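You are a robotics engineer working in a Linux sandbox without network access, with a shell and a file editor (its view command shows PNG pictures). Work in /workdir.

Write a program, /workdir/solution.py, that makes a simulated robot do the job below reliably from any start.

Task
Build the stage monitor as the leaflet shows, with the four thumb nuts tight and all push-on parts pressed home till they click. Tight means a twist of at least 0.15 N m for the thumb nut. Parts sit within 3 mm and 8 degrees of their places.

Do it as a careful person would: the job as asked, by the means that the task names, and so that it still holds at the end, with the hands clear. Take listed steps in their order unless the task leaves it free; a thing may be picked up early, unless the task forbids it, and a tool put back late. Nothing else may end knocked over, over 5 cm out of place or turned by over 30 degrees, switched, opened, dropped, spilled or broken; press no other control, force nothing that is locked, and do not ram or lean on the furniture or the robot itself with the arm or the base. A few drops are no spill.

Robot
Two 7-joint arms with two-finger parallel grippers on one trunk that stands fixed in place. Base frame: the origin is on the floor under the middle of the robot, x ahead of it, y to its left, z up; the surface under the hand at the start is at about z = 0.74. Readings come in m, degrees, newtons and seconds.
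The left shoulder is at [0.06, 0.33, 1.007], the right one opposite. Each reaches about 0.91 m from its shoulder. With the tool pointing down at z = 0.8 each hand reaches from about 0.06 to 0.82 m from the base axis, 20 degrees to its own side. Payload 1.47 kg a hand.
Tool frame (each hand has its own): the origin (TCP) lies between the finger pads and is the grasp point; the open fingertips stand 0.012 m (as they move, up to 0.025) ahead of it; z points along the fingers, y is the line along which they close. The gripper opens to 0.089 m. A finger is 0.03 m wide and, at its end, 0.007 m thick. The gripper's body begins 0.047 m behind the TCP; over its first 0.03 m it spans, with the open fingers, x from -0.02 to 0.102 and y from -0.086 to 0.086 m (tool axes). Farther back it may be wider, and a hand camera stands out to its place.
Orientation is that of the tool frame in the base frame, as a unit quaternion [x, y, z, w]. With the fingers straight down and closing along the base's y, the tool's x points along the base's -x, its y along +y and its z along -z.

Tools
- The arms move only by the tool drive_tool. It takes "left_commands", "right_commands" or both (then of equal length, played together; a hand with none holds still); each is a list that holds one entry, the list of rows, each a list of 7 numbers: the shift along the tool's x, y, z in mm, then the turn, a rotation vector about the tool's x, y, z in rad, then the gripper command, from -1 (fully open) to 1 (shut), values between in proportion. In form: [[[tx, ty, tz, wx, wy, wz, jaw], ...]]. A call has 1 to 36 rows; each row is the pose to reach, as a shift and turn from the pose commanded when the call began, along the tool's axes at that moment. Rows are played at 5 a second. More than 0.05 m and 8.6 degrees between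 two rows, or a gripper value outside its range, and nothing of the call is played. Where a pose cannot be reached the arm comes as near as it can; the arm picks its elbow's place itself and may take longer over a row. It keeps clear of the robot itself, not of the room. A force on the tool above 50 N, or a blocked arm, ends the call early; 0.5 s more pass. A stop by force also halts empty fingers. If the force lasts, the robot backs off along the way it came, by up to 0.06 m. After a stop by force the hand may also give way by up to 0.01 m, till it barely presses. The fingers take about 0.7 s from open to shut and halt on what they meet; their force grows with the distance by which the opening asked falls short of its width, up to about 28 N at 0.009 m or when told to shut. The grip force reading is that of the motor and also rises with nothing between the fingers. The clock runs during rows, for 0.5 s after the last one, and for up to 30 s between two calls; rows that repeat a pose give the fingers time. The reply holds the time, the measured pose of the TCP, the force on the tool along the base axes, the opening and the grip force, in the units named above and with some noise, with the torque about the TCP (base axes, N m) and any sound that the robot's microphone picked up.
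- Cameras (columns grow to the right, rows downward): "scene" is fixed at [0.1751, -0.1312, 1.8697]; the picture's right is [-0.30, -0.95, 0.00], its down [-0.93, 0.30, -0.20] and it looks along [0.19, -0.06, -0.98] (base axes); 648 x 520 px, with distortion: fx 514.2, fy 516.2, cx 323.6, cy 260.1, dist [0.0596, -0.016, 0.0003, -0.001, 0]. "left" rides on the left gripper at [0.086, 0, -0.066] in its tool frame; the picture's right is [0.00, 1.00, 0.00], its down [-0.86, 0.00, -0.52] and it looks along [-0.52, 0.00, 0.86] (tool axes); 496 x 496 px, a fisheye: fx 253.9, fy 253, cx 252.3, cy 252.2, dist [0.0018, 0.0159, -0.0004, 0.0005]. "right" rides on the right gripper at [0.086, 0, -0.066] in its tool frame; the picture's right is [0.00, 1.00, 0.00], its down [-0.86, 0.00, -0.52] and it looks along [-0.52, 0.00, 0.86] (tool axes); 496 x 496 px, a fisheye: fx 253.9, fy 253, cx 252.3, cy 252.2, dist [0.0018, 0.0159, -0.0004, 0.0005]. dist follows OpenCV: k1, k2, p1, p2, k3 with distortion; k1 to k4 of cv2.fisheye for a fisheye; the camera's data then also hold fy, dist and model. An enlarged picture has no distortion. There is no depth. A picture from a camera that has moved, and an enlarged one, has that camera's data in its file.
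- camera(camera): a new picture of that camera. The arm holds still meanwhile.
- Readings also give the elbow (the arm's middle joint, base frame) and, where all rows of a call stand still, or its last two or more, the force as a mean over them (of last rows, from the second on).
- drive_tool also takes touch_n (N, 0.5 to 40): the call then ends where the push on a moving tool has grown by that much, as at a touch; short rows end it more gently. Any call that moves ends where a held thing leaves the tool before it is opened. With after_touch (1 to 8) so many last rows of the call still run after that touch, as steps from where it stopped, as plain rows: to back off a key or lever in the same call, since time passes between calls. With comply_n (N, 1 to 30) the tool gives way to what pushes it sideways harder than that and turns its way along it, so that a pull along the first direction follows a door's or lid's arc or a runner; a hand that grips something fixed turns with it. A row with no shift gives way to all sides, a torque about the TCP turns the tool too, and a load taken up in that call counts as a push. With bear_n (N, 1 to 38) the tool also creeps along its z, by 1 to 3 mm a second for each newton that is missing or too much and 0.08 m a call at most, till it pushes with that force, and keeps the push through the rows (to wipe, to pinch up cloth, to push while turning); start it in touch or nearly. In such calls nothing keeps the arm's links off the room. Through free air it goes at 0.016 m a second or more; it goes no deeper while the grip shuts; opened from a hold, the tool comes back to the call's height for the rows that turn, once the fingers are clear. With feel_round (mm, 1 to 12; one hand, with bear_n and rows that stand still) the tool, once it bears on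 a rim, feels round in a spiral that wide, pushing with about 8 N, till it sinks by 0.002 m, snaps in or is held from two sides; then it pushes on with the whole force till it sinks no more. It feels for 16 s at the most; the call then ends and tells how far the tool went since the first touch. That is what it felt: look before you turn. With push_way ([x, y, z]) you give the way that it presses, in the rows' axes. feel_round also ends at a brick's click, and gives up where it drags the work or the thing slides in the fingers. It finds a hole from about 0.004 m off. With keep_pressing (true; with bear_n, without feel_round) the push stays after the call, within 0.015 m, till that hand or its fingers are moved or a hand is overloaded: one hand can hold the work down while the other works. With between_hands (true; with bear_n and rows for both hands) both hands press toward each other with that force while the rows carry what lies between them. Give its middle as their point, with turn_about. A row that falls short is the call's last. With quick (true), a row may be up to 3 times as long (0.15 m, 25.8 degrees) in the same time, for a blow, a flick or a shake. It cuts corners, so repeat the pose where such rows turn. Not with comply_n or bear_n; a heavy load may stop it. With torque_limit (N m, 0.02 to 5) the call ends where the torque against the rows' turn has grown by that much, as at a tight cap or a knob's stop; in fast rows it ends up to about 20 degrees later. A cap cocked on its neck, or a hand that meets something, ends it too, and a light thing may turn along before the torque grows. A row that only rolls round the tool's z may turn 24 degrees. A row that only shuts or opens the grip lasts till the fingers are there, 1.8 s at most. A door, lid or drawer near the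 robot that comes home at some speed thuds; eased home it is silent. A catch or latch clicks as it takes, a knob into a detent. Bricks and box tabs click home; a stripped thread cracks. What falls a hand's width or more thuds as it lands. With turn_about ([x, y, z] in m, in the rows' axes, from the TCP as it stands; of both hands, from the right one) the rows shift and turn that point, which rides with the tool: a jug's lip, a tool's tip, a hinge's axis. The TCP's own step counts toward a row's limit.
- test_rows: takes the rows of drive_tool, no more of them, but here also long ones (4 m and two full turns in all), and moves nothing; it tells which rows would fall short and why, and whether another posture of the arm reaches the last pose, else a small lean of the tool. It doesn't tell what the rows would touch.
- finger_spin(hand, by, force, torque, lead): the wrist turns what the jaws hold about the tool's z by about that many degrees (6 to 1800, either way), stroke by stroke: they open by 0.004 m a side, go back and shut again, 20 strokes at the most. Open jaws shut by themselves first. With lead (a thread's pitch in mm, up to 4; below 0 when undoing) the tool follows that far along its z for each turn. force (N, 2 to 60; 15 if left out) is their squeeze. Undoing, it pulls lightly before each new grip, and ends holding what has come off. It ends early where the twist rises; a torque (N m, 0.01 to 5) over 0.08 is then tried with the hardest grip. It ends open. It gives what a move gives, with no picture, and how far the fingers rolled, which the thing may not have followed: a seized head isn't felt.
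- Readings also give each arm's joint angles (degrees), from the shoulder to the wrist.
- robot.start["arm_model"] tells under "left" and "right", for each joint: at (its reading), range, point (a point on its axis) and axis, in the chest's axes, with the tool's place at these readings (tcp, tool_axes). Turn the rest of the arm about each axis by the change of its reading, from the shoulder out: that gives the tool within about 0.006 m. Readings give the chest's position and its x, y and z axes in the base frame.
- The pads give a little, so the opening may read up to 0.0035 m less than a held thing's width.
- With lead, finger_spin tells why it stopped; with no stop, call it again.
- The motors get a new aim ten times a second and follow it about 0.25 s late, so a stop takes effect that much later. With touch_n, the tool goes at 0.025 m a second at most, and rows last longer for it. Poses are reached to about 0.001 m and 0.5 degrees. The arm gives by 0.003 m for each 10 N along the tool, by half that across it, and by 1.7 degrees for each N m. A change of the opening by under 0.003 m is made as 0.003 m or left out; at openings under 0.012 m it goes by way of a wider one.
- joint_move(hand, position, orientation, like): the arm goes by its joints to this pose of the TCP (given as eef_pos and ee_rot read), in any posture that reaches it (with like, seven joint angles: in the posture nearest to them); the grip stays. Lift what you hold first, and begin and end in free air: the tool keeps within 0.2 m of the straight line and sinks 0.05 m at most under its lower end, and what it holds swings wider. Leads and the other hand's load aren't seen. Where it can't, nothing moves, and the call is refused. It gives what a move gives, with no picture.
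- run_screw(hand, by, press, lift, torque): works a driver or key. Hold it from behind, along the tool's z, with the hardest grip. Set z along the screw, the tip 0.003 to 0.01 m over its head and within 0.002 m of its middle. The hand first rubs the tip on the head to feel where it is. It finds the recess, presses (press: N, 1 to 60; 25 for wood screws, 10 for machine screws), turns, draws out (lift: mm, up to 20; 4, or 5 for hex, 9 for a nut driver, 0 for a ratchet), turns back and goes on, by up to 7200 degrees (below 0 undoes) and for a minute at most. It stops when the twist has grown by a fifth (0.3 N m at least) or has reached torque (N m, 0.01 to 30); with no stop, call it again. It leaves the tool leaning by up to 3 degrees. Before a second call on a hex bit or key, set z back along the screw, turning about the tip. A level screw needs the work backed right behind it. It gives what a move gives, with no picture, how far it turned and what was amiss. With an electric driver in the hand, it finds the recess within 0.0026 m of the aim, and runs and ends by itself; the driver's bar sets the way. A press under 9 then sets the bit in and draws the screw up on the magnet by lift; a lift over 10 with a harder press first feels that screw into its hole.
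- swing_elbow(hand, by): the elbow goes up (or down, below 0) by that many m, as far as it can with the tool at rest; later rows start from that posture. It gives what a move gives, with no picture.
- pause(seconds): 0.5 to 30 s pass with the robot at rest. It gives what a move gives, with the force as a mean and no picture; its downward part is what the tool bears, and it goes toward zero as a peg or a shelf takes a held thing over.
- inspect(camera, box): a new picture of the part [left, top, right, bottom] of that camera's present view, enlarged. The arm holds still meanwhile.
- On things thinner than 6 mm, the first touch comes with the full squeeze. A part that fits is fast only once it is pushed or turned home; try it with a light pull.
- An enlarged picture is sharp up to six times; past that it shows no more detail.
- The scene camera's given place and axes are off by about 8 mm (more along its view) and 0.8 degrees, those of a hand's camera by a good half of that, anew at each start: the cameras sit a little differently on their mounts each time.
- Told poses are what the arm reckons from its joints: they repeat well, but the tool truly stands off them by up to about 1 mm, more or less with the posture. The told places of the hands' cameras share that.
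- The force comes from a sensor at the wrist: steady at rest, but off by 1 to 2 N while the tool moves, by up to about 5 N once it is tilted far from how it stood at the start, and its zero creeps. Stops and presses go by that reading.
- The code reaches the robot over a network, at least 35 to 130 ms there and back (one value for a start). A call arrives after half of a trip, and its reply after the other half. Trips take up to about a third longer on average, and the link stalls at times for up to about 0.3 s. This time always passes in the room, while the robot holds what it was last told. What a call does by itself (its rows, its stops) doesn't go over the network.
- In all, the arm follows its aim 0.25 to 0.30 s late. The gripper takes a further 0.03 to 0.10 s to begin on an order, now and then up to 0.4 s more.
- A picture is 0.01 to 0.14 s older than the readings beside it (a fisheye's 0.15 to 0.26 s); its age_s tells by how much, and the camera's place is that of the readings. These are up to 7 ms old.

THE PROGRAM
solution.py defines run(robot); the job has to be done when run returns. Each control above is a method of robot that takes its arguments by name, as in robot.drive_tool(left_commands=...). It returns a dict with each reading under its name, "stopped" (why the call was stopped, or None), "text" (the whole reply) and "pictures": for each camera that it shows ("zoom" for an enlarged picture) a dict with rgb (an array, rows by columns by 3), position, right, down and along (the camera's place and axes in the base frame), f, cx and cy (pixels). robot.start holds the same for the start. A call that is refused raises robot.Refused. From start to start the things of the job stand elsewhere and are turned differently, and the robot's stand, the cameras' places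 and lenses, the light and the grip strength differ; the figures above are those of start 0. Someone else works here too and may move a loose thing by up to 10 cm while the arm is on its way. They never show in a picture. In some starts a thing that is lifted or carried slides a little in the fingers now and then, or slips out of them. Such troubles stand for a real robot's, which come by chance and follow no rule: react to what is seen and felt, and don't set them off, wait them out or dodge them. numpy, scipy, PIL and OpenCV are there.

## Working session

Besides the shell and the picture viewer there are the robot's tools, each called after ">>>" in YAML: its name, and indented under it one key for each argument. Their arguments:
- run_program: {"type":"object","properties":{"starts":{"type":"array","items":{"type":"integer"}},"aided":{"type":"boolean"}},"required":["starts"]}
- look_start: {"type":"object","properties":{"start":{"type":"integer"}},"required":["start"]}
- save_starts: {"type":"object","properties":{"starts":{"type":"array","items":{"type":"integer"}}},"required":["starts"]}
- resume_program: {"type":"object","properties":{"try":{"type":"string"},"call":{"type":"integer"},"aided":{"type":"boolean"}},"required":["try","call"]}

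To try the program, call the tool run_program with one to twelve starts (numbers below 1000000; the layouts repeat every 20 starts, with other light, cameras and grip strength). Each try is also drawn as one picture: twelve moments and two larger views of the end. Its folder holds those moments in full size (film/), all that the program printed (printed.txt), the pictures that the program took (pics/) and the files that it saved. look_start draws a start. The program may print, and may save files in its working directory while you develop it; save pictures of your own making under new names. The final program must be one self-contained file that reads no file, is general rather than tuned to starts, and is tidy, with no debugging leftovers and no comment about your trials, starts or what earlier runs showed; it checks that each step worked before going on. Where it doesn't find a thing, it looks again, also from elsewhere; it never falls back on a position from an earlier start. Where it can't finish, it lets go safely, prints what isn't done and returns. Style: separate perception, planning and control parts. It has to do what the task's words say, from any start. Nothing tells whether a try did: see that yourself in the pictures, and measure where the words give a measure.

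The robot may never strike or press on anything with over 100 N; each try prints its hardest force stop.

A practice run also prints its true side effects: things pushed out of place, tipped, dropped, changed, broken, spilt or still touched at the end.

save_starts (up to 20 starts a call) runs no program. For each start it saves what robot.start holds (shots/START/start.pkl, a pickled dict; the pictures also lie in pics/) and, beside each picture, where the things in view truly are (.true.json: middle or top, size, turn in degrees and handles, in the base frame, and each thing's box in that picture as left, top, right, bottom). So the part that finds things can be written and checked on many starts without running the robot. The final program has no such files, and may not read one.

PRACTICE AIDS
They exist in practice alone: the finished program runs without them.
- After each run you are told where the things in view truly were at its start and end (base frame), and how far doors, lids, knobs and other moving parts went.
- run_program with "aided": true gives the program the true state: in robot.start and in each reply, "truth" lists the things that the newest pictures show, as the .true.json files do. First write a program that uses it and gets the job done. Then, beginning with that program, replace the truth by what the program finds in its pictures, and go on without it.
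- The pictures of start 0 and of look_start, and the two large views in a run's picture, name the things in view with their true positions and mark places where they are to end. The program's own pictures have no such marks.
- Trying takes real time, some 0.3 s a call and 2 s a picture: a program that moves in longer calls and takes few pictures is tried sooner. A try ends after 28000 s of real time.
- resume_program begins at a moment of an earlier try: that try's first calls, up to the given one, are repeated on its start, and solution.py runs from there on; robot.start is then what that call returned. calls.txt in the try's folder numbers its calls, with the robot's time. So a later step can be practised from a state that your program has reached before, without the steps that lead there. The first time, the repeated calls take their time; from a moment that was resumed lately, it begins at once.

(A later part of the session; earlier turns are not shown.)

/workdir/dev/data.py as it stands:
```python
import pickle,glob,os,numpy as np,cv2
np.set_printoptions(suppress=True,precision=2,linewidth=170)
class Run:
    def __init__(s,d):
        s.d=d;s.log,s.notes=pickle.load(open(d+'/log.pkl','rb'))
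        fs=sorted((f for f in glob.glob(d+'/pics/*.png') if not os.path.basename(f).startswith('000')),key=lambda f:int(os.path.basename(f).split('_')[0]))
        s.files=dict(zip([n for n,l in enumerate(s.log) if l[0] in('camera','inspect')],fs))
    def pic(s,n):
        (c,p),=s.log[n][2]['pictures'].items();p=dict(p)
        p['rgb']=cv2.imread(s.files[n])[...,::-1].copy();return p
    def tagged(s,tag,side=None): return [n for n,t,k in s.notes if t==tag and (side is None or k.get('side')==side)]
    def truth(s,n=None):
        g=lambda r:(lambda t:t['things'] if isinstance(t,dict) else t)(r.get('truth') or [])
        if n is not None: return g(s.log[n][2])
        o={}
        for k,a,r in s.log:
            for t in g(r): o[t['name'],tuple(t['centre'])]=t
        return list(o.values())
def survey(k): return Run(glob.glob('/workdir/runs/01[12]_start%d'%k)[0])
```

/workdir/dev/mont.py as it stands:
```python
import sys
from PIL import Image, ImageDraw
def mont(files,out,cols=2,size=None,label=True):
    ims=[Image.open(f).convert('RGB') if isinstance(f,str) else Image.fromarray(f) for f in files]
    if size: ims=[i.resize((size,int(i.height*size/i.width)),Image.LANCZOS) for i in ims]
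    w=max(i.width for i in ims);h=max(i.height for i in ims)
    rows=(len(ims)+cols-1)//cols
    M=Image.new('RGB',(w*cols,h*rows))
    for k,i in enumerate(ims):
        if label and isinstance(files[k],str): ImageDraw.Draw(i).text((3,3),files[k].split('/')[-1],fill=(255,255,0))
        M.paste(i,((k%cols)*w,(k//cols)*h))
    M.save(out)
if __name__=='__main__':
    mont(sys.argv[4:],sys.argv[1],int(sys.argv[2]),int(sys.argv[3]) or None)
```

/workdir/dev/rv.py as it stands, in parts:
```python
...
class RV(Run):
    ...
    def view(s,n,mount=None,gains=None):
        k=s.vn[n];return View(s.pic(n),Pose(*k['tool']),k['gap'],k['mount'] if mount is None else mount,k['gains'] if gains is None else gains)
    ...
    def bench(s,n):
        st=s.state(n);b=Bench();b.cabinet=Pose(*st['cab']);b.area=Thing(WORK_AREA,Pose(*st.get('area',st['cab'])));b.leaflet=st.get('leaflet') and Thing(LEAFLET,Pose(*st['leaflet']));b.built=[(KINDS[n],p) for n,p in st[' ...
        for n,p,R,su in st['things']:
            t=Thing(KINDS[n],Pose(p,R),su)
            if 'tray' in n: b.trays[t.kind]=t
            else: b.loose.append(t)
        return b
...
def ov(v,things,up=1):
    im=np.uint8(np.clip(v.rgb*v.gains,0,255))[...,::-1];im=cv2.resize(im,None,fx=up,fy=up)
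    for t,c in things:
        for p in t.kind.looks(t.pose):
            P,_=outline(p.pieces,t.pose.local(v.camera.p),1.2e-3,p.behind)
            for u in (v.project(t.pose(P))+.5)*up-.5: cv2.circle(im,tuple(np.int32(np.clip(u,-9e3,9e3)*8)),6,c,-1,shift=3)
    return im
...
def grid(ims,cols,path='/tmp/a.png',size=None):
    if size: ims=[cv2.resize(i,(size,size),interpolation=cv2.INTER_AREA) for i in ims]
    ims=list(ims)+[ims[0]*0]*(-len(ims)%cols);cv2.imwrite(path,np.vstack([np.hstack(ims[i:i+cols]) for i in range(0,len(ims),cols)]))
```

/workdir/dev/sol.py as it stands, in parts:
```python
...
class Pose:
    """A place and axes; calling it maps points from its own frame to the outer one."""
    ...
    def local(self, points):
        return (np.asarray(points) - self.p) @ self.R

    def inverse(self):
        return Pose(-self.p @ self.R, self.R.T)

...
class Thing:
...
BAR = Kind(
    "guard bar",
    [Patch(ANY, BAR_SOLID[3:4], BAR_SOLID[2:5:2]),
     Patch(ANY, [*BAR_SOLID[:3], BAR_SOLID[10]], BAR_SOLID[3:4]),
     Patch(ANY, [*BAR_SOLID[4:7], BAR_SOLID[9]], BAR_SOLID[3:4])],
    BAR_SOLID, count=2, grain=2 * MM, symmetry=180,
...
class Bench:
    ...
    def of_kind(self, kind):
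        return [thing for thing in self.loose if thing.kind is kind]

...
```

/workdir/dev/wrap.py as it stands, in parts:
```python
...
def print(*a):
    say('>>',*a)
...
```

View /tmp/a.png

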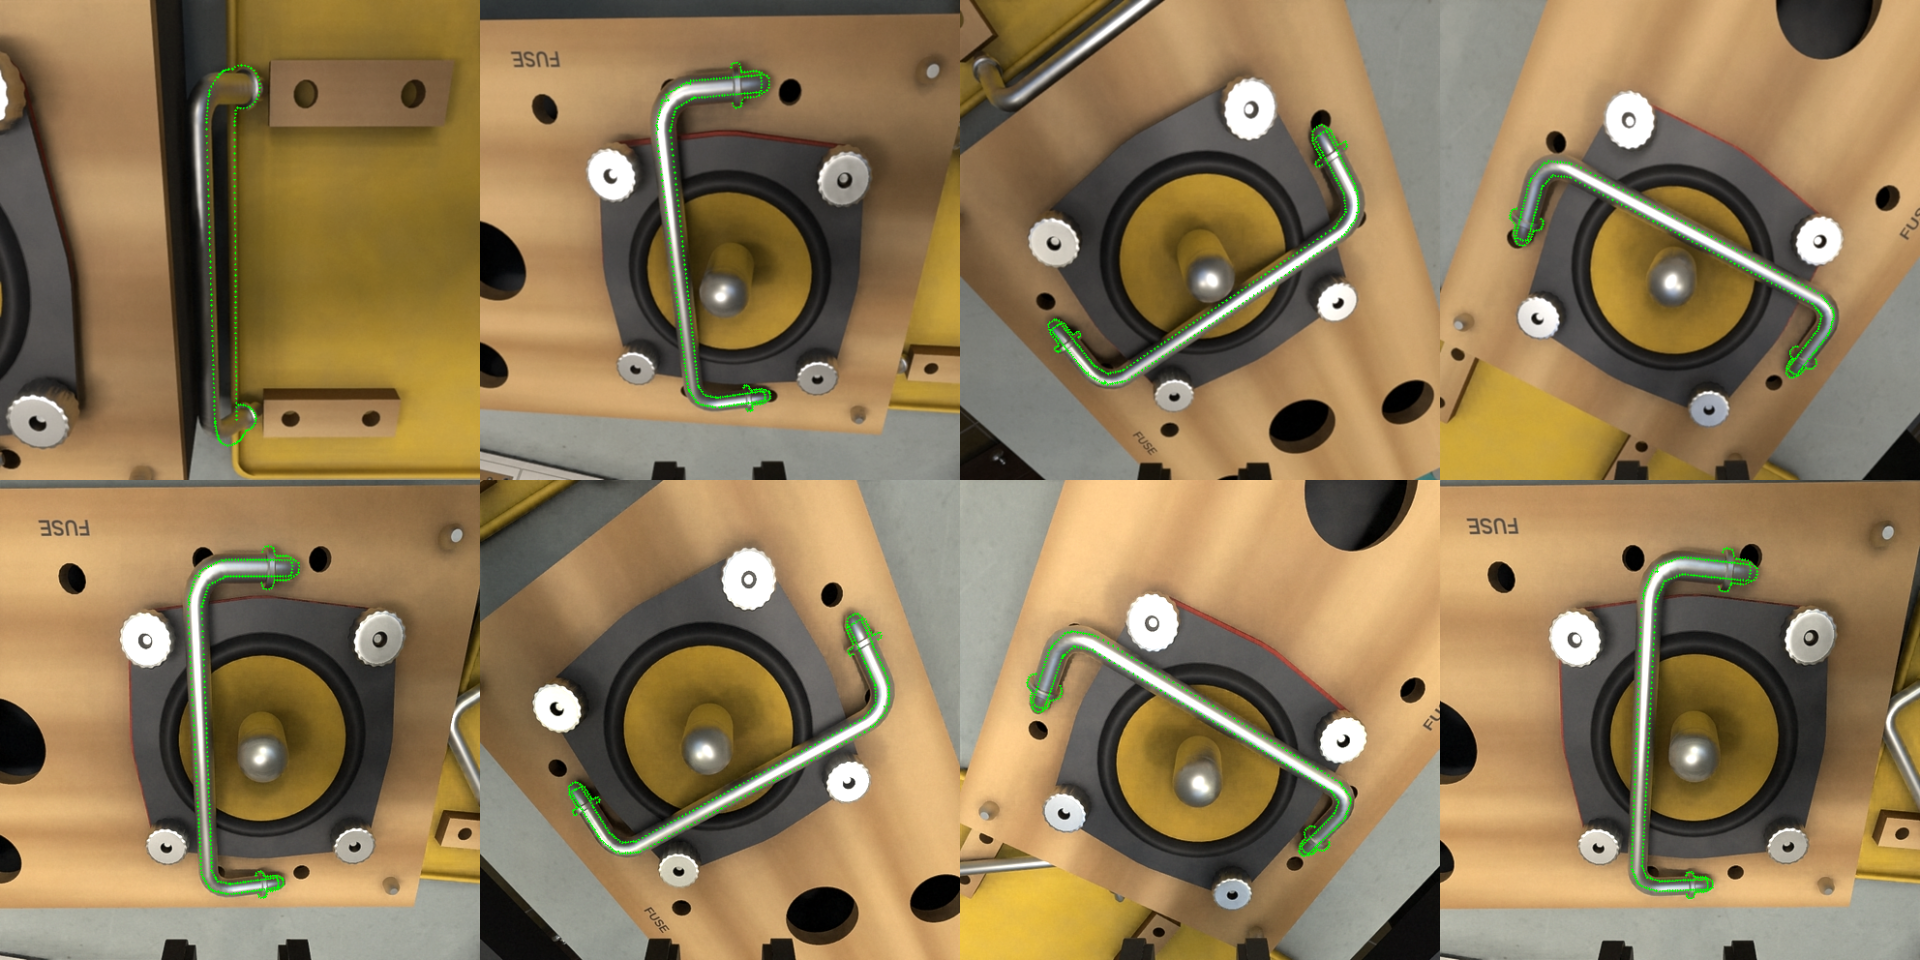

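```bash
cd /workdir; sed -n 1,287p src/b_things.py
```

```text
# ======================================================================================
# The things of the job
# ======================================================================================

TABLE = 0.74
CABINET_TOP = TABLE + 0.1
TRAY_FLOOR = TABLE + 0.005
WOOD = np.array([195.0, 155.0, 105.0])  # pictures are balanced so that the baffle has this colour


@dataclass(frozen=True)
class Tone:
    """Turns colours into a number that is high on one material; 0.1 is a faint step."""
    measure: object
    least: float = -9.0  # the material never reads lower than this
    signed: bool = True  # if not, there are three numbers, and any change in them counts

    def __neg__(self):
        return Tone(lambda rgb: -self.measure(rgb))


def hue(weights, least):
    """A tone that does not depend on brightness."""
    return Tone(lambda rgb: rgb @ np.float32(weights) / (rgb.sum(-1) + 30), least)


ANY = Tone(lambda rgb: np.log(rgb + 20) / 2, signed=False)
DARK = Tone(lambda rgb: -np.log(rgb.max(-1) + 15) / 2, -2.42)
PALE = Tone(lambda rgb: np.log(rgb.min(-1) + 15) / 2, 2.2)
GLEAM = Tone(lambda rgb: np.maximum(PALE.measure(rgb), 2.33) * 1.5, 3.5)
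WOODY = Tone(lambda rgb: (rgb @ np.float32([[1, -0.7], [0, 0], [-0.5, 2.6]])).min(-1) / 120, 0.2)
BLUE = hue((0, -1.5, 1.5), 0.1)
RED = hue((1.3, -1.6, 0.3), 0.15)
YELLOW = hue((0.5, 1, -1.5), 0.2)
TEAL = hue((-1.6, 0.8, 0.8), 0.08)


# Shapes are convex pieces, each given by its corners; their arguments are in millimetres.
def ring(radius, z, x=0, y=0, count=48):
    a = np.linspace(0, 2 * np.pi, count, endpoint=False)
    return np.c_[x + radius * np.cos(a), y + radius * np.sin(a), np.full(count, z)] * MM


def drum(*profile, x=0, y=0):
    """A body of revolution through (radius, height) pairs."""
    return np.vstack([ring(radius, z, x, y) for radius, z in profile])


def block(xs, ys, zs):
    return np.array(list(itertools.product(xs, ys, zs))) * MM


def rod(start, end, radius):
    circle = ring(radius, 0, count=16) @ turn_onto(UP, np.subtract(end, start)).T
    return np.vstack([circle + np.array(point) * MM for point in (start, end)])


def lugged_plate(*heights):
    """The outline that gasket and woofer share."""
    return np.vstack([ring(radius, z, x, y) for z in heights
                      for x, y, radius in [(0, 0, 58), *((x, y, 9) for x, y in LUGS)]])


def bent_bar(radius, foot):
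    bend = [(60 + 12 * np.cos(a), 0, 29 + 12 * np.sin(a)) for a in np.linspace(0, np.pi / 2, 3)]
    path = [(72, 0, foot), *bend]
    path += [(-x, y, z) for x, y, z in path[::-1]]
    return [rod(start, end, radius) for start, end in zip(path, path[1:])]


@dataclass
class Patch:
    """Convex pieces whose joint outline shows in a tone."""
    tone: Tone
    pieces: list
    behind: list = ()  # pieces that may hide some of that outline
    slack: float = 1.0  # above 1 for a gleam, whose edges shift with the light
    side: int = 0  # 1 if it shows only from above its top, -1 if only from below that

    def shows_to(self, eye):
        heights = self.pieces[0][:, 2]
        # Edge-on, a face is a mere line.
        grazing = 0 if np.ptp(heights) else 0.3 * np.hypot(*eye[:2])
        return not self.side or self.side * (eye[2] - heights.max()) >= grazing


@dataclass(eq=False)
class Kind:
    """A kind of thing, in its own frame: the origin under its middle, z up as it is fitted."""
    name: str
    patches: list
    solid: list
    lying: list = ()  # other patches, if it looks different on its side
    count: int = 1
    grain: float = 1.3 * MM  # the pixel size at which it is searched for
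    symmetry: float = 0  # the turn about z that leaves it alike; 0 for a round thing
    rests: list = ((0, 0),)  # how it is laid out: (tilt about x, mm that a rack lifts it)
    tumbles: list = ((45, 0), (90, 0), (135, 0), (180, 0))  # how it may lie after a fall
    circle: tuple = ()  # of a plate: the tone, radius and height in mm of the ring in its middle
    mouth: tuple = ()  # of a small part: radii in mm within and round the hole in its underside
    least_support: float = 0.55  # of its outline, for it to be believed
    shiny: bool = False  # without a colour of its own, so that other edges can pass for it
    hold: tuple = ()  # the point, in mm, on which the pads close
    headings: tuple = (0,)  # of the tool as it holds, beyond those that symmetry gives
    width: float = 0  # of what the pads close on
    depth: float = 4.5 * MM  # how far the fingertips reach past the hold
    seats: list = ()  # in mm: a part's places on the cabinet, or a tray's places for the bars
    entry: float = 0  # how far above its seat it begins to engage
    leeway: float = 0  # how far above its seat it may be let go
    proud: float = MM  # how far above its seat it rests till it is fastened
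    press_gap: float = None  # the opening at which the fingertips bear on its top
    side: str = "right"  # of the cabinet, where it is looked for first

    def looks(self, pose):
        return self.lying if self.lying and abs(pose.axis[2]) < 0.7 else self.patches

    @cached_property
    def corners(self):
        return np.vstack(self.solid)

    @cached_property
    def middle(self):
        return (self.corners.min(0) + self.corners.max(0)) / 2

    @cached_property
    def core(self):
        """The middle of its longest piece."""
        return max(self.solid, key=lambda piece: np.ptp(piece, axis=0).max()).mean(0)

    @cached_property
    def size(self):
        return np.linalg.norm(self.corners - self.middle, axis=1).max()

    @property
    def play(self):
        """The most that it stands above its seat once it has gone in."""
        return max(self.leeway, self.proud) + 2.5 * MM

    @cached_property
    def seated(self):
        """The kind as it shows in its seat, without what the baffle hides."""
        floor = (-1, -1, -self.seats[0][2] * MM)
        return replace(self, patches=[
            replace(patch, pieces=[np.maximum(piece, floor) for piece in patch.pieces])
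            for patch in self.patches])


@dataclass(eq=False)
class Thing:
    kind: Kind
    pose: Pose
    support: float = 1.0  # the share of its outline that the pictures bear out

    @property
    def middle(self):
        return self.pose(self.kind.middle)

    @property
    def tilt(self):
        return angle_between(self.pose.axis, UP)

    @property
    def has_tumbled(self):
        return all(abs(self.tilt - tilt) > 20 for tilt, _ in self.kind.rests)

    @property
    def reversed(self):
        """The same thing, taken to lie the other way up."""
        flip = Pose(self.kind.middle, turn((np.pi, 0, 0))) @ Pose(-self.kind.middle)
        return replace(self, pose=self.pose @ flip)

    @property
    def pieces(self):
        return [self.pose(piece) for piece in self.kind.solid]

    @property
    def top(self):
        """The middle of its highest part."""
        corners = self.pose(self.kind.corners)
        return corners[corners[:, 2] > corners[:, 2].max() - 0.5 * MM].mean(0)

    @property
    def foot(self):
        """The point under its middle that is level with its lowest part."""
        return np.r_[self.middle[:2], self.pose(self.kind.corners)[:, 2].min()]

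    def covers(self, points):
        """Which points lie within its extent as seen from above."""
        local, corners = self.pose.local(points)[..., :2], self.kind.corners[:, :2]
        return ((local > corners.min(0)) & (local < corners.max(0))).all(-1)


LUGS = [(-45, -45), (45, 45), (-45, 45), (45, -45)]
STUDS = [(x, y + 62) for x, y in LUGS]
CORNER_PINS = [(-79, -134), (79, -134), (79, 134), (-79, 134)]
HOLES = [(0, 62, 49), (0, -60, 20.5), (-62, -82, 16.2), (62, -82, 16.2), (-66, -14, 5.2),
         (-72, 39, 4.2), (-72, 85, 4.2), (72, 39, 4.2), (72, 85, 4.2)]

CABINET = Kind(
    "cabinet", grain=4 * MM, symmetry=360,
    patches=[Patch(WOODY, [block((-95, 95), (-150, 150), (0,))]),
             *(Patch(-WOODY, [ring(r, 0, x, y)]) for x, y, r in HOLES)],
    solid=[block((-95, 95), (-150, 150), (-100, 0)), drum((3, 0), (3, 12.5), y=-124),
           *(drum((2.5, 0), (2.5, 17), x=x, y=y) for x, y in STUDS),
           *(drum((4, 0), (4, 8.5), x=x, y=y) for x, y in CORNER_PINS)])

# The leaflet is a tent card; its origin is the middle of the foot that faces the robot.
LEAFLET = Kind("leaflet", [], [block((x - 3, 270), (-215, 215), (0, 2 * x + 40))
                               for x in range(0, 130, 20)])
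# Round the cabinet's first place: the strip of table that is worked on, and the far left corner,
# which the hands keep out of.
WORK_AREA = Kind("work area", [], [block((-208, 360), (-650, 490), (0,))])
KEEP_OUT = np.array([(140, 455, 600), (370, 250, 600), (900, 250, 600), (140, 900, 600)]) * MM


def tray(name, tone, racks, seats=()):
    rims = [*(block((-160, 160), (y * 119, y * 125), (0, 12)) for y in (-1, 1)),
            *(block((x * 154, x * 160), (-125, 125), (0, 12)) for x in (-1, 1))]
    return Kind(name, [Patch(tone, [block((-160, 160), (-125, 125), (0, 11))]),
                       *(Patch(-tone, [rack]) for rack in racks)],
                [block((-160, 160), (-125, 125), (0, 5)), *rims, *racks],
                grain=4 * MM, symmetry=360, seats=seats)


TRAYS = {
    "right": tray("teal tray", TEAL, [block((15, 45), (-100, -70), (5, 24))]),
    "left": tray("yellow tray", YELLOW,
                 [*(block((x - 11, x + 11), (-107, -37), (5, 19)) for x in (-27, 117)),
                  *(block((x - 4, x + 4), (-22, 114), (5, 13)) for x in (-104, -49))],
                 seats=[(45, -50.3, 8), (45, -92.3, 8)])}

TUBE_SOLID = [drum((15, 0), (16, 3), (16, 49)), drum((21, 48.5), (21, 58.5))]
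TUBE = Kind(
    "port tube", [Patch(DARK, TUBE_SOLID)], TUBE_SOLID, count=2, grain=2.5 * MM,
    rests=[(0, 0), (84, 0), (180, 0)], tumbles=[(60, 0), (110, 0)], least_support=0.5,
    hold=(0, 0, 53.5), width=42 * MM, seats=[(-62, -82, -48.5), (62, -82, -48.5)],
    entry=48.5 * MM, leeway=23 * MM, press_gap=34 * MM)

GASKET = Kind(
    "gasket",
    [Patch(RED, [lugged_plate(0, 5)]), Patch(-RED, [ring(48, 5)]),
     *(Patch(ANY, [ring(3.3, 5, x, y)]) for x, y in LUGS)],
    [lugged_plate(0, 5)], grain=2.5 * MM, symmetry=90, rests=[(0, 0), (0, 8)],
    tumbles=[], circle=(RED, 48, 5), least_support=0.45,
    hold=(0, 51.5, 2.5), headings=(0, 180), width=11 * MM, depth=3.5 * MM,
    seats=[(0, 62, 0)], entry=17 * MM, leeway=3 * MM, side="left")

WOOFER_PLUG = drum((11, 45), (11, 64), (8, 71), (2, 74))
WOOFER = Kind(
    "woofer",
    [Patch(DARK, [lugged_plate(47, 50)]), Patch(YELLOW, [ring(38.2, 49.7)], [WOOFER_PLUG]),
     *(Patch(ANY, [ring(3.3, 50, x, y)], [WOOFER_PLUG]) for x, y in LUGS)],
    [lugged_plate(46, 50), drum((30, 0), (46, 46)), WOOFER_PLUG], grain=2.5 * MM, symmetry=90,
    tumbles=[], circle=(YELLOW, 38.2, 49.7), least_support=0.45,
    hold=(0, 0, 58), headings=range(0, 90, 15), width=22 * MM, depth=6 * MM,
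    seats=[(0, 62, -41)], entry=41 * MM, leeway=2 * MM, side="left")

NUT_SOLID = [drum((10, 0), (10, 10.8), (9.5, 11.7))]
NUT = Kind(
    "thumb nut",
    [*(Patch(ANY, [ring(radius, z)], side=side)
       for z, side in ((11.7, 1), (0, -1)) for radius in (9.6, 2.7)), Patch(ANY, NUT_SOLID)],
    NUT_SOLID, count=4, grain=1.1 * MM, tumbles=[(45, 0), (90, 0)], mouth=(3.25, 4.05), shiny=True,
    hold=(0, 0, 7.5), width=21 * MM, depth=4 * MM, seats=[(x, y, 8.5) for x, y in STUDS],
    entry=8.5 * MM, leeway=4.5 * MM, proud=4.4 * MM, press_gap=0)

TWEETER_BODY = drum((18.5, 0), (18.5, 17.5))
TWEETER_FLANGE = drum((25, 17.5), (25, 28), (23.7, 29.7))
TWEETER = Kind(
    "tweeter",
    [Patch(ANY, [ring(23.7, 29.7)], side=1),
     Patch(DARK, [drum((12, 29.7), (10.4, 32.2), (6, 35), (0.5, 36))], side=1),
     Patch(DARK, [TWEETER_BODY], [TWEETER_FLANGE * (1.04, 1.04, 1)], side=1),
     Patch(DARK, [TWEETER_BODY], side=-1), Patch(ANY, [TWEETER_FLANGE], [TWEETER_BODY], side=-1)],
    [TWEETER_BODY, TWEETER_FLANGE], grain=1.8 * MM,
    tumbles=[(35, 0), (70, 0), (100, 0), (135, 0), (170, 0)],
    hold=(0, 0, 24), width=50 * MM, depth=5 * MM, seats=[(0, -60, -19)], entry=19 * MM,
    leeway=8 * MM)

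HORN_SOLID = [drum((28.8, 0), (29, 24.2))]
HORN = Kind(
    "horn", [Patch(BLUE, HORN_SOLID)], HORN_SOLID, grain=2 * MM, hold=(0, 0, 16),
    width=58 * MM, depth=7 * MM, seats=[(0, -60, 0)], entry=16 * MM, leeway=6 * MM,
    proud=2 * MM, press_gap=47 * MM)

BAR_SOLID = [*bent_bar(5, 13), *(drum((2, 0), (4, 4), (4, 11), x=x) for x in (-72, 72)),
             *(drum((7, 11), (7, 13), x=x) for x in (-72, 72))]
```

```bash
cd /workdir; for d in runs/023_* runs/025_*; do echo "$d: $(grep -av '^#' $d/printed.txt | cut -c1-70 | sed 's/the \(left\|right\) hand.s move ended early: stopped in row/ROW/' | tr '\n' '|' | cut -c1-260)"; done; grep -n "def finger_pieces" -B3 -A22 src/*.py
```

```text
runs/023_start122: 
runs/023_start123: 
runs/023_start124: 
runs/023_start125: 
runs/023_start126: 
runs/023_start127: 
runs/023_start128: 
runs/023_start129: 
runs/023_start136: 
runs/023_start137: 
runs/023_start139: 
runs/023_start141: 
runs/025_start142: 
runs/025_start143: 
runs/025_start144: 
runs/025_start145: 
runs/025_start150: 
runs/025_start151: 
runs/025_start152: 
runs/025_start153: 
runs/025_start154: 
runs/025_start155: 
runs/025_start158: 
runs/025_start160: 
src/b_things.py-339-    return np.sqrt(0.055 ** 2 - (gap / 2 - 0.009) ** 2) - 0.03
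src/b_things.py-340-
src/b_things.py-341-
src/b_things.py:342:def finger_pieces(gap):
src/b_things.py-343-    """Convex pieces that cover both fingers."""
src/b_things.py-344-    y, z = gap / 2 / MM, fingertip(gap) / MM
src/b_things.py-345-    pad = block((-15, 15), (y, y + 7), (z, z - 42))
src/b_things.py-346-    backing = block((-9, 9), (y, y + 14), (z - 8, z - 42))
src/b_things.py-347-    inner_link = np.vstack([block((-16, 16), (y + 2, y + 16), (z - 40,)),
src/b_things.py-348-                            block((-16, 16), (10, 28), (-60,))])
src/b_things.py-349-    outer_link = np.vstack([block((-8, 8), (y + 6, y + 18), (z - 42,)),
src/b_things.py-350-                            block((-8, 8), (40, 54 + 0.75 * y), (z - 66, z - 82))])
src/b_things.py-351-    return [piece * (1, side, 1) for piece in (pad, backing, inner_link, outer_link)
src/b_things.py-352-            for side in (1, -1)]
src/b_things.py-353-
src/b_things.py-354-
```

```bash
cd /workdir; ls runs/023_start122; for d in runs/023_* runs/025_*; do echo "$d: $(cat $d/*.txt | grep -a '>>\|^[a-z ]*: ' | grep -av '^[0-9]' | sed 's/^# >> //; s/the \(left\|right\) hand.s move ended early: stopped in row/ROW/' | cut -c1-50 | tr '\n' '|' | cut -c1-300)"; done
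```

```text
calls.txt
film
film.png
log.pkl
log.txt
pics
printed.txt
solution.py
runs/023_start122: gasket: ROW 9 (left hand): the held thing left the|gasket: ROW 5 (left hand): the held thing left the|thumb nut: the left hand's move ended early: stopp|thumb nut: the left hand's move ended early: stopp|thumb nut: the left hand's move ended early: stopp|thumb nut: the left hand's move ended early: 
runs/023_start123: thumb nut: the left hand's move ended early: stopp|
runs/023_start124: thumb nut: the left hand's move ended early: stopp|thumb nut: the left hand's move ended early: stopp|thumb nut: the left hand's move ended early: stopp|thumb nut: the left hand's move ended early: stopp|thumb nut: the left hand's move ended early: stopp|thumb nut: the left hand's move ended early: 
runs/023_start125: thumb nut: the left hand's move ended early: stopp|thumb nut: the left hand's move ended early: stopp|fuse: the left hand's move ended early: stopped (l|fuse: the left hand's move ended early: stopped (l|fuse: the left hand's move ended early: stopped (l|fuse: the left hand's move ended early: stopp
runs/023_start126: port tube: it is no longer where it was|
runs/023_start127: thumb nut: the left hand's move ended early: stopp|
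runs/023_start128: 
runs/023_start129: port tube: it is no longer where it was|
runs/023_start136: port tube: it is no longer where it was|thumb nut: the left hand's move ended early: stopp|thumb nut: the left hand's move ended early: stopp|thumb nut: the left hand's move ended early: stopp|thumb nut: the left hand's move ended early: stopp|thumb nut: the left hand's move ended early: stopp|thumb
runs/023_start137: 
runs/023_start139: thumb nut: the left hand's move ended early: stopp|fuse: it is not to be seen in its seat|fuse: it is not to be seen in its seat|
runs/023_start141: 
runs/025_start142: level knob: it is no longer where it was|bumper: it has shifted in the fingers|
runs/025_start143: fuse: it is no longer where it was|
runs/025_start144: 
runs/025_start145: 
runs/025_start150: 
runs/025_start151: port tube: it is no longer where it was|
runs/025_start152: fuse: it is no longer where it was|
runs/025_start153: thumb nut: it is no longer where it was|thumb nut: ROW 9 (right hand): the held thing left|thumb nut: it lies the other way up|tweeter: ROW 4 (right hand): the held thing left t|
runs/025_start154: port tube: it is no longer where it was|fuse: it is no longer where it was|
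runs/025_start155: guard bar: ROW 4 (left hand): the held thing left |guard bar: it is nowhere to be seen|guard bar: it is nowhere to be seen|guard bar: it is nowhere to be seen|guard bar: no hand can get a grip on it|guard bar: it is nowhere to be seen|guard bar: it is nowhere to be seen|guard bar: it is nowhere to b
runs/025_start158: guard bar: ROW 4 (left hand): the held thing left |
runs/025_start160: port tube: it is no longer where it was|woofer: ROW 5 (left hand): the held thing left the|thumb nut: it is no longer where it was|
```

```bash
cd /workdir; cat > /tmp/g1.py <<'E'
from rv import *
import time
cases=[]
for s in (205,208,210,211,215,217,218,219,213,207,203,201):
    r=RV('026_start%d'%s)
    seen=set()
    for n,t,k in r.notes:
        if t=='state':
            b=r.bench(n)
            for th in b.of_kind(BAR):
                key=tuple(np.round(th.middle*500))
                if th.tilt>6 and key not in seen:
                    seen.add(key); cases.append((s,n,b,th,r.log[0][2]))
                    l=b.cabinet.inverse()@th.pose
                    print(s,n,np.round(b.cabinet.local(th.middle)*1e3),'bow',np.round(l((0,0,.041))*1e3),'t%.0f h%.0f s%.2f'%(th.tilt,l.heading,th.support))
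import pickle
pickle.dump([(s,n) for s,n,*_ in cases],open('/tmp/cases.pkl','wb'))
E
cd dev; ./py /tmp/g1.py
```

```text
205 460 [-12. 145. -77.] bow [-12. 145. -95.] t180 h0 s0.75
208 451 [  5. 107.  10.] bow [ 5. 89. 15.] t76 h-0 s0.79
208 598 [ 31. 174. -71.] bow [ 32. 162. -58.] t44 h4 s0.79
210 429 [ 36. 161. -78.] bow [ 36. 161. -96.] t179 h177 s0.80
211 428 [ 235. -141.  -89.] bow [ 218. -138.  -95.] t110 h-103 s0.58
211 578 [ 2. 57. 10.] bow [ 1. 40. 14.] t78 h-6 s0.72
217 442 [  4. 100.  10.] bow [ 2. 83. 14.] t76 h-6 s0.71
217 582 [ 14. 157. -77.] bow [ 14. 157. -95.] t180 h0 s0.83
218 412 [268. -73. -84.] bow [253. -70. -93.] t120 h-103 s0.51
218 455 [-2. 58. 10.] bow [-1. 40. 15.] t75 h3 s0.72
218 572 [292.  40. -80.] bow [277.  43. -88.] t118 h-103 s0.55
213 405 [  2. 183. -71.] bow [  1. 194. -85.] t139 h-179 s0.64
203 431 [ 44. 173. -80.] bow [ 45. 191. -82.] t95 h177 s0.57
203 578 [ 17. 192. -75.] bow [ 21. 209. -74.] t89 h168 s0.68
201 475 [ 14. 170. -81.] bow [ 14. 157. -93.] t133 h-0 s0.77
```

```bash
cd /workdir; cat > /tmp/v2.py <<'E'
from rv import *
ims=[]
for s in (211,218,215,203,207,208):
    r=RV('026_start%d'%s)
    for n,t,k in r.notes:
        if t=='study' and n>380:
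            b=Thing(BAR,Pose(*k['b'][:2]))
            print(s,n,k.keys() if not ims else '',np.round(b.middle*1e3),'t%.0f'%b.tilt,k['views'])
E
cd dev; ./py /tmp/v2.py; grep -a 'study\|admit' ../runs/026_start211/log.txt | tail -12 | cut -c1-200;  grep -a 'study\|admit' ../runs/026_start218/log.txt | tail -12 | cut -c1-200
```

```text
211 470 dict_keys(['kind', 'a', 'b', 'views', 'level', 'support']) [ 441. -104.  851.] t75 [462, 466, 470]
211 523 dict_keys(['kind', 'a', 'b', 'views', 'level', 'support']) [442. -98. 851.] t76 [515, 519, 523]
211 578 dict_keys(['kind', 'a', 'b', 'views', 'level', 'support']) [ 441. -100.  850.] t78 [570, 574, 578]
218 394 dict_keys(['kind', 'a', 'b', 'views', 'level', 'support']) [ 757. -327.  756.] t120 [380, 390, 394]
218 443 dict_keys(['kind', 'a', 'b', 'views', 'level', 'support']) [512. -86. 771.] t15 [435, 439, 443]
218 455 dict_keys(['kind', 'a', 'b', 'views', 'level', 'support']) [ 487. -198.  850.] t75 [447, 451, 455]
218 531 dict_keys(['kind', 'a', 'b', 'views', 'level', 'support']) [441.  76. 760.] t53 [523, 527, 531]
218 560 dict_keys(['kind', 'a', 'b', 'views', 'level', 'support']) [513. -86. 772.] t15 [552, 556, 560]
218 572 dict_keys(['kind', 'a', 'b', 'views', 'level', 'support']) [ 781. -214.  760.] t118 [564, 568, 572]
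215 514 dict_keys(['kind', 'a', 'b', 'views', 'level', 'support']) [ 436. -203.  850.] t76 [506, 510, 514]
215 621 dict_keys(['kind', 'a', 'b', 'views', 'level', 'support']) [ 327. -340.  762.] t6 [607, 617, 621]
203 401 dict_keys(['kind', 'a', 'b', 'views', 'level', 'support']) [ 401. -263.  759.] t174 [387, 397, 401]
203 415 dict_keys(['kind', 'a', 'b', 'views', 'level', 'support']) [536. -34. 760.] t95 [407, 411, 415]
203 476 dict_keys(['kind', 'a', 'b', 'views', 'level', 'support']) [ 401. -278.  760.] t175 [462, 472, 476]
203 490 dict_keys(['kind', 'a', 'b', 'views', 'level', 'support']) [509. -16. 765.] t89 [482, 486, 490]
203 549 dict_keys(['kind', 'a', 'b', 'views', 'level', 'support']) [ 505. -363.  876.] t3 [541, 545, 549]
203 575 dict_keys(['kind', 'a', 'b', 'views', 'level', 'support']) [656. -59. 762.] t21 [567, 571, 575]
207 391 dict_keys(['kind', 'a', 'b', 'views', 'level', 'support']) [ 437. -298.  759.] t2 [383, 387, 391]
207 403 dict_keys(['kind', 'a', 'b', 'views', 'level', 'support']) [ 624. -197.  882.] t8 [395, 399, 403]
207 415 dict_keys(['kind', 'a', 'b', 'views', 'level', 'support']) [680.  19. 775.] t2 [407, 411, 415]
207 427 dict_keys(['kind', 'a', 'b', 'views', 'level', 'support']) [692. -17. 787.] t1 [419, 423, 427]
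207 453 dict_keys(['kind', 'a', 'b', 'views', 'level', 'support']) [ 577. -140.  762.] t180 [445, 449, 453]
207 495 dict_keys(['kind', 'a', 'b', 'views', 'level', 'support']) [694.  17. 774.] t2 [487, 491, 495]
207 531 dict_keys(['kind', 'a', 'b', 'views', 'level', 'support']) [ 650. -117.  767.] t4 [523, 527, 531]
208 435 dict_keys(['kind', 'a', 'b', 'views', 'level', 'support']) [444. -48. 850.] t76 [427, 431, 435]
208 494 dict_keys(['kind', 'a', 'b', 'views', 'level', 'support']) [ 666. -191.  770.] t20 [480, 490, 494]
208 508 dict_keys(['kind', 'a', 'b', 'views', 'level', 'support']) [470.  27. 765.] t36 [500, 504, 508]
208 520 dict_keys(['kind', 'a', 'b', 'views', 'level', 'support']) [523. -98. 880.] t161 [512, 516, 520]
208 532 dict_keys(['kind', 'a', 'b', 'views', 'level', 'support']) [ 535. -104.  882.] t22 [524, 528, 532]
208 544 dict_keys(['kind', 'a', 'b', 'views', 'level', 'support']) [469.  27. 764.] t38 [536, 540, 544]
208 578 dict_keys(['kind', 'a', 'b', 'views', 'level', 'support']) [470.  19. 769.] t44 [567, 571, 578]
# study port tube [537 -551 774] t0 s0.75 [58, 62, 66] -> port tube [537 -551 775] t0 s0.64 | ['port tube [539 -545 779] t15 s0.42'] 4.4s
# admit guard bar [460 101 771] t0 s0.75
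# admit guard bar [460 101 771] t0 s0.76
# admit guard bar [674 -298 751] t110 s0.58
# study guard bar [441 -103 851] t70 s0.71 [462, 466, 470] -> guard bar [441 -104 851] t75 s0.80 | ['guard bar [441 -103 857] t79 s0.62'] 18.7s
# admit guard bar [441 -104 851] t75 s0.80
# study guard bar [442 -97 851] t70 s0.74 [515, 519, 523] -> guard bar [442 -98 851] t76 s0.73 | ['guard bar [441 -98 857] t76 s0.56'] 19.3s
# admit guard bar [442 -98 851] t76 s0.73
# study guard bar [441 -99 851] t71 s0.71 [570, 574, 578] -> guard bar [441 -100 850] t78 s0.72 | ['guard bar [440 -105 858] t136 s0.55'] 15.1s
# admit guard bar [441 -100 850] t78 s0.72
# admit guard bar [516 -58 771] t0 s0.96
# admit guard bar [516 -58 771] t0 s0.97
# study guard bar [732 -337 757] t133 s0.73 [380, 390, 394] -> guard bar [757 -327 756] t120 s0.51 | ['guard bar [751 -330 770] t133 s0.50'] 18.4s
# admit guard bar [757 -327 756] t120 s0.51
# study guard bar [512 -83 762] t22 s0.73 [435, 439, 443] -> guard bar [512 -86 771] t15 s0.59 | ['guard bar [513 -84 762] t15 s0.56'] 16.8s
# study guard bar [486 -197 851] t72 s0.73 [447, 451, 455] -> guard bar [487 -198 850] t75 s0.72 | ['guard bar [485 -198 857] t99 s0.48'] 18.7s
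# admit guard bar [487 -198 850] t75 s0.72
# study guard bar [435 85 762] t129 s0.50 [523, 527, 531] -> guard bar [441 76 760] t53 s0.36 | ['guard bar [414 82 758] t43 s0.32'] 18.3s
# study guard bar [514 -83 761] t22 s0.67 [552, 556, 560] -> guard bar [513 -86 772] t15 s0.57 | ['guard bar [513 -84 763] t16 s0.56'] 12.8s
# study guard bar [761 -194 757] t133 s0.62 [564, 568, 572] -> guard bar [781 -214 760] t118 s0.55 | ['guard bar [792 -177 750] t97 s0.51'] 15.5s
# admit guard bar [781 -214 760] t118 s0.55
```

```bash
cd /workdir; cat > /tmp/v2.py <<'E'
from rv import *
ims=[]
for s,ns in ((218,(394,572,560)),(203,(415,490)),(207,(453,)),(208,(508,578))):
    r=RV('026_start%d'%s)
    for n,t,k in r.notes:
        if t=='study' and n in ns:
            b=Thing(BAR,Pose(*k['b'][:2]))
            for m in k['views'][:3]: ims.append(ov(r.view(m),[(b,(0,255,0))]))
grid(ims,6,size=330)
E
cd dev; ./py /tmp/v2.py; cat ../src/c2_find.py
```

```text
def plan_view(view, centre, half, grain):
    """The picture laid on the level plane through centre, and where it shows that plane."""
    count = int(np.ceil(half / grain))
    ticks = (np.arange(4 * count + 2) - 2 * count - 0.5) * grain / 2
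    x, y = np.meshgrid(ticks, ticks)
    points = view.camera.local(centre + np.dstack([x, y, np.zeros_like(x)]))
    pixels = view.pixels(points)
    rgb = cv2.resize(view.colours(pixels), None, fx=0.5, fy=0.5, interpolation=cv2.INTER_AREA)
    return rgb, view.frames(pixels[::2, ::2]) & view.unhidden(points[::2, ::2], 5 * MM)


def edge_directions(rgb, tone):
    """Per pixel a complex number of size up to 1: the way out of the tone's material.

    Where the tone has no sign, the two sides are alike, so the angle is doubled.
    """
    layers = np.maximum(tone.measure(rgb), tone.least)
    down, right = np.gradient(cv2.GaussianBlur(np.float32(layers), (0, 0), 1.1), axis=(0, 1))
    slope = -(right + 1j * down)
    if not tone.signed:
        squared = (slope ** 2).mean(-1)
        return squared / (abs(squared) + 0.012 ** 2)
    return slope / np.hypot(abs(slope), 0.02)


def resting_poses(kind, rest, centre, along=None):
    """The kind with its middle over centre, at rest on the level of centre.

    It comes in every heading or, with along, in those that lie about along that bearing.
    """
    tilt, lift = rest
    span = 360 if tilt % 180 else kind.symmetry
    count = int(np.ceil(np.radians(span) * kind.size / (2.4 * kind.grain))) or 1
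    for yaw in np.arange(count) * span / count:
        if along is None or abs(wrap(2 * (yaw - along))) < 2 * 15:
            R = turn_z(yaw) @ turn([np.radians(tilt), 0, 0])
            foot = 0 if kind is CABINET else (kind.corners @ R.T)[:, 2].min()
            yield Pose(centre - np.r_[(R @ kind.middle)[:2], foot - lift * MM], R)


def stencils(kind, pose, eye, plane, wing):
    """By tone, the edge directions that the kind would show in a plan view round plane."""
    def laid_flat(points):
        points = pose(points)
        flat = eye + (points - eye) * (plane[2] - eye[2]) / (points[:, 2:] - eye[2]) - plane
        return (flat[:, 0] + 1j * flat[:, 1]) / kind.grain

    patches = [patch for patch in kind.looks(pose) if patch.shows_to(pose.local(eye))]
    drawn = {patch.tone: np.zeros((2 * wing + 1,) * 2, complex) for patch in patches}
    for patch in patches:
        points, outward = outline(patch.pieces, pose.local(eye), kind.grain, patch.behind)
        at = laid_flat(points)
        along = laid_flat(points + np.cross(unit(points - pose.local(eye)), outward) * MM) - at
        cells = [np.clip(np.rint(v).astype(int) + wing, 0, 2 * wing) for v in (at.imag, at.real)]
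        across = 1j * along / abs(along)
        np.add.at(drawn[patch.tone], tuple(cells), across if patch.tone.signed else across ** 2)
    total = sum(abs(stencil).sum() for stencil in drawn.values())
    return {tone: stencil / total for tone, stencil in drawn.items()}


def two_layers(image):
    return np.float32(np.dstack([image.real, image.imag]))


def match(kind, view, centre, radius, least, rests=None, along=None):
    """Guesses at the kind in the square round centre whose outlines score at least so much."""
    plane = centre + UP * max(kind.middle[2], 0)
    wing = int(1.5 * kind.size / kind.grain) + 2
    rgb, shown = plan_view(view, plane, radius + wing * kind.grain, kind.grain)
    main = kind.patches[0].tone
    if main.signed and (shown & (main.measure(rgb) > main.least + 0.08)).sum() < 20:
        return []
    fields = {tone: two_layers(edge_directions(rgb, tone) * shown)
              for tone in {patch.tone for patch in (*kind.patches, *kind.lying)}}
    guesses = []
    for rest in rests or kind.rests:
        poses = list(resting_poses(kind, rest, centre, along))
        scores = np.array([
            sum(cv2.matchTemplate(fields[tone], two_layers(stencil), cv2.TM_CCORR)
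                for tone, stencil in stencils(kind, pose, view.camera.p, plane, wing).items())
            for pose in poses])
        peaks = scores >= ndimage.maximum_filter(scores, (9, 7, 7),
                                                 mode=("wrap", "nearest", "nearest"))
        for k, i, j in np.argwhere(peaks & (scores > least)):
            shift = (np.array([j, i]) - scores.shape[1] // 2) * kind.grain
            guesses.append(Thing(kind, poses[k].shifted([*shift, 0]), scores[k, i, j]))
    return sorted(guesses, key=lambda guess: -guess.support)


def match_circle(kind, view, centre):
    """For each blob that may be the plate's circle, leaning any way, the poses that explain it."""
    (tone, radius, height), eye, found = kind.circle, view.camera.p, []
    rgb, shown = plan_view(view, centre, 0.28, kind.grain)
    blobs = np.uint8(shown & (tone.measure(rgb) > tone.least + 0.08))
    for contour in cv2.findContours(blobs, cv2.RETR_LIST, cv2.CHAIN_APPROX_NONE)[0]:
        if cv2.contourArea(contour) < (radius * MM / kind.grain) ** 2:
            continue
        points = centre + np.c_[contour[:, 0] - len(rgb) // 2, np.zeros(len(contour))] * kind.grain
        sight = Pose(eye, turn_onto(UP, unit(points.mean(0) - eye)))
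        rays = sight.local(points)
        rays /= rays[:, 2:]
        middle, (minor, major), angle = cv2.fitEllipse(np.float32(rays[:, :2]))
        spokes = (rays - np.r_[middle, 1]) @ turn_z(angle)
        radii = np.linalg.norm(spokes[:, :2] / (minor, major), axis=1)
        place, slant = np.r_[middle, 1] * 2 * radius * MM / major, np.arccos(min(minor / major, 1))
        if radii.std() < 0.03 and TABLE - 0.03 < sight(place)[2] < CABINET_TOP + 0.06:
            turns = [turn_z(angle) @ turn((0, np.pi + lean, 0)) @ turn_z(spin)
                     for lean in (slant, -slant) for spin in range(0, kind.symmetry, 15)]
            found.append([sight @ Pose(place, R) @ Pose(-UP * height * MM) for R in turns])
    return found


def refine(thing, views, reach, rise=1.5):
    """A thing at rest, fitted to the views; it may be higher or lower than thought by rise mm."""
    lean = 8 if 15 < thing.tilt < 165 else 1 if thing.kind.hold else 0
    return adjust(thing, views, Pose(thing.middle), (10, 10, rise, lean, lean, 8), reach)


def identify(thing, view, level, rests):
    """Fits of that kind, at rest on that level, where a close view shows the thing; best first."""
    kind, fits, ray = thing.kind, [], thing.middle - view.camera.p
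    along = thing.pose.heading if kind is BAR else None
    for rest in rests:
        height = next(resting_poses(kind, rest, UP * level))(kind.middle)[2]
        centre = np.r_[(view.camera.p + ray * (height - view.camera.p[2]) / ray[2])[:2], level]
        guesses = match(kind, view, centre, 0.008 + kind.size / 5, 0.2, [rest], along)
        fits += [refine(guess, [view], 2.2 * kind.grain) for guess in guesses[:3]
                 if guess.support > guesses[0].support - 0.15]
    return sorted(fits, key=oddness)


def oddness(thing):
    """Lower for a better fit; of two that look alike, the one that is the right way up wins."""
    return thing.tilt / 1800 - thing.support


def mouth_contrast(thing, view):
    """How clearly the mouth of the underside shows anywhere near the middle of that face."""
    centres = block(*[np.arange(-3.5, 3.6, 0.2)] * 2, (0,))[:, None]
    inner, outer = (ANY.measure(view.colours(view.project(thing.pose(centres + ring(radius, 0)))))
                    for radius in thing.kind.mouth)
    return np.percentile(np.linalg.norm(inner - outer, axis=-1), 40, axis=1).max()


def is_reversed(thing, view):
    """Whether the end of a small part that a close view shows is in fact its other one."""
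    slant = angle_between(thing.pose.axis, view.camera.p - thing.middle)
    if not thing.kind.mouth or 62 < slant < 118:
        return False
    if slant < 90:
        return mouth_contrast(thing.reversed, view) > 0.21
    return mouth_contrast(thing, view) < 0.17


def triangulate(thing, views, level):
    """The thing in whatever poses agree with close views from several sides; best first."""
    kind, starts = thing.kind, [thing]
    steepest = 180 if kind is BAR else max(tilt for tilt, _ in (*kind.rests, *kind.tumbles))
    rests = [(tilt, 0) for tilt in range(0, 181, 20) if tilt < steepest + 20]
    for view in views:
        for fit in identify(thing, view, level, rests)[:8 if kind is BAR else 3]:
            nearer = unit(view.camera.p - fit.middle)
            starts += [Thing(kind, fit.pose.shifted(nearer * step * MM)) for step in (0, 6, 12, 20)]
    fits = [adjust(start, views, Pose(start.middle), (5, 5, 5, 15, 15, 15), 4 * MM)
            for start in starts]
    return sorted(fits, key=oddness)


def find_leaflet(views, cabinet):
    """The leaflet that stands behind the cabinet, known by its white margins, or None."""
    grain, half = 4 * MM, 0.32
    centre = cabinet.at_height(TABLE).p + (0.14 + half, 0, 0)
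    margins = False
    for view in views:
        rgb, shown = plan_view(view, centre, half, grain)
        level = rgb.min(-1)
        grey = shown & (level > 0.8 * rgb.max(-1)) & (level > 0.6 * WOOD.min())
        busy = cv2.morphologyEx(np.log(level + 20), cv2.MORPH_GRADIENT, np.ones((3, 3))) > 0.15
        thin = level > 1.25 * cv2.morphologyEx(level, cv2.MORPH_OPEN, np.ones((9, 9)))
        margins |= grey & busy & thin
    groups = ndimage.label(ndimage.binary_dilation(margins, iterations=2))[0] * margins
    sizes = np.bincount(groups.ravel())[1:]
    if not len(sizes) or sizes.max() < 300:
        return None
    cells = np.argwhere(groups == sizes.argmax() + 1)[:, ::-1] - len(margins) // 2
    points = centre + np.c_[cells * grain, np.zeros(len(cells))]

    def foot(heading):
        local = points @ turn_z(heading)
        return local[local[:, 0] < np.percentile(local[:, 0], 0.3) + 0.012]

    heading = max(np.arange(-35, 35.1, 0.5), key=lambda heading: len(foot(heading)))
    low, high = foot(heading).min(0), foot(heading).max(0)
    return Thing(LEAFLET, Pose(R=turn_z(heading)) @ Pose((low[0], (low[1] + high[1]) / 2, TABLE)))
```

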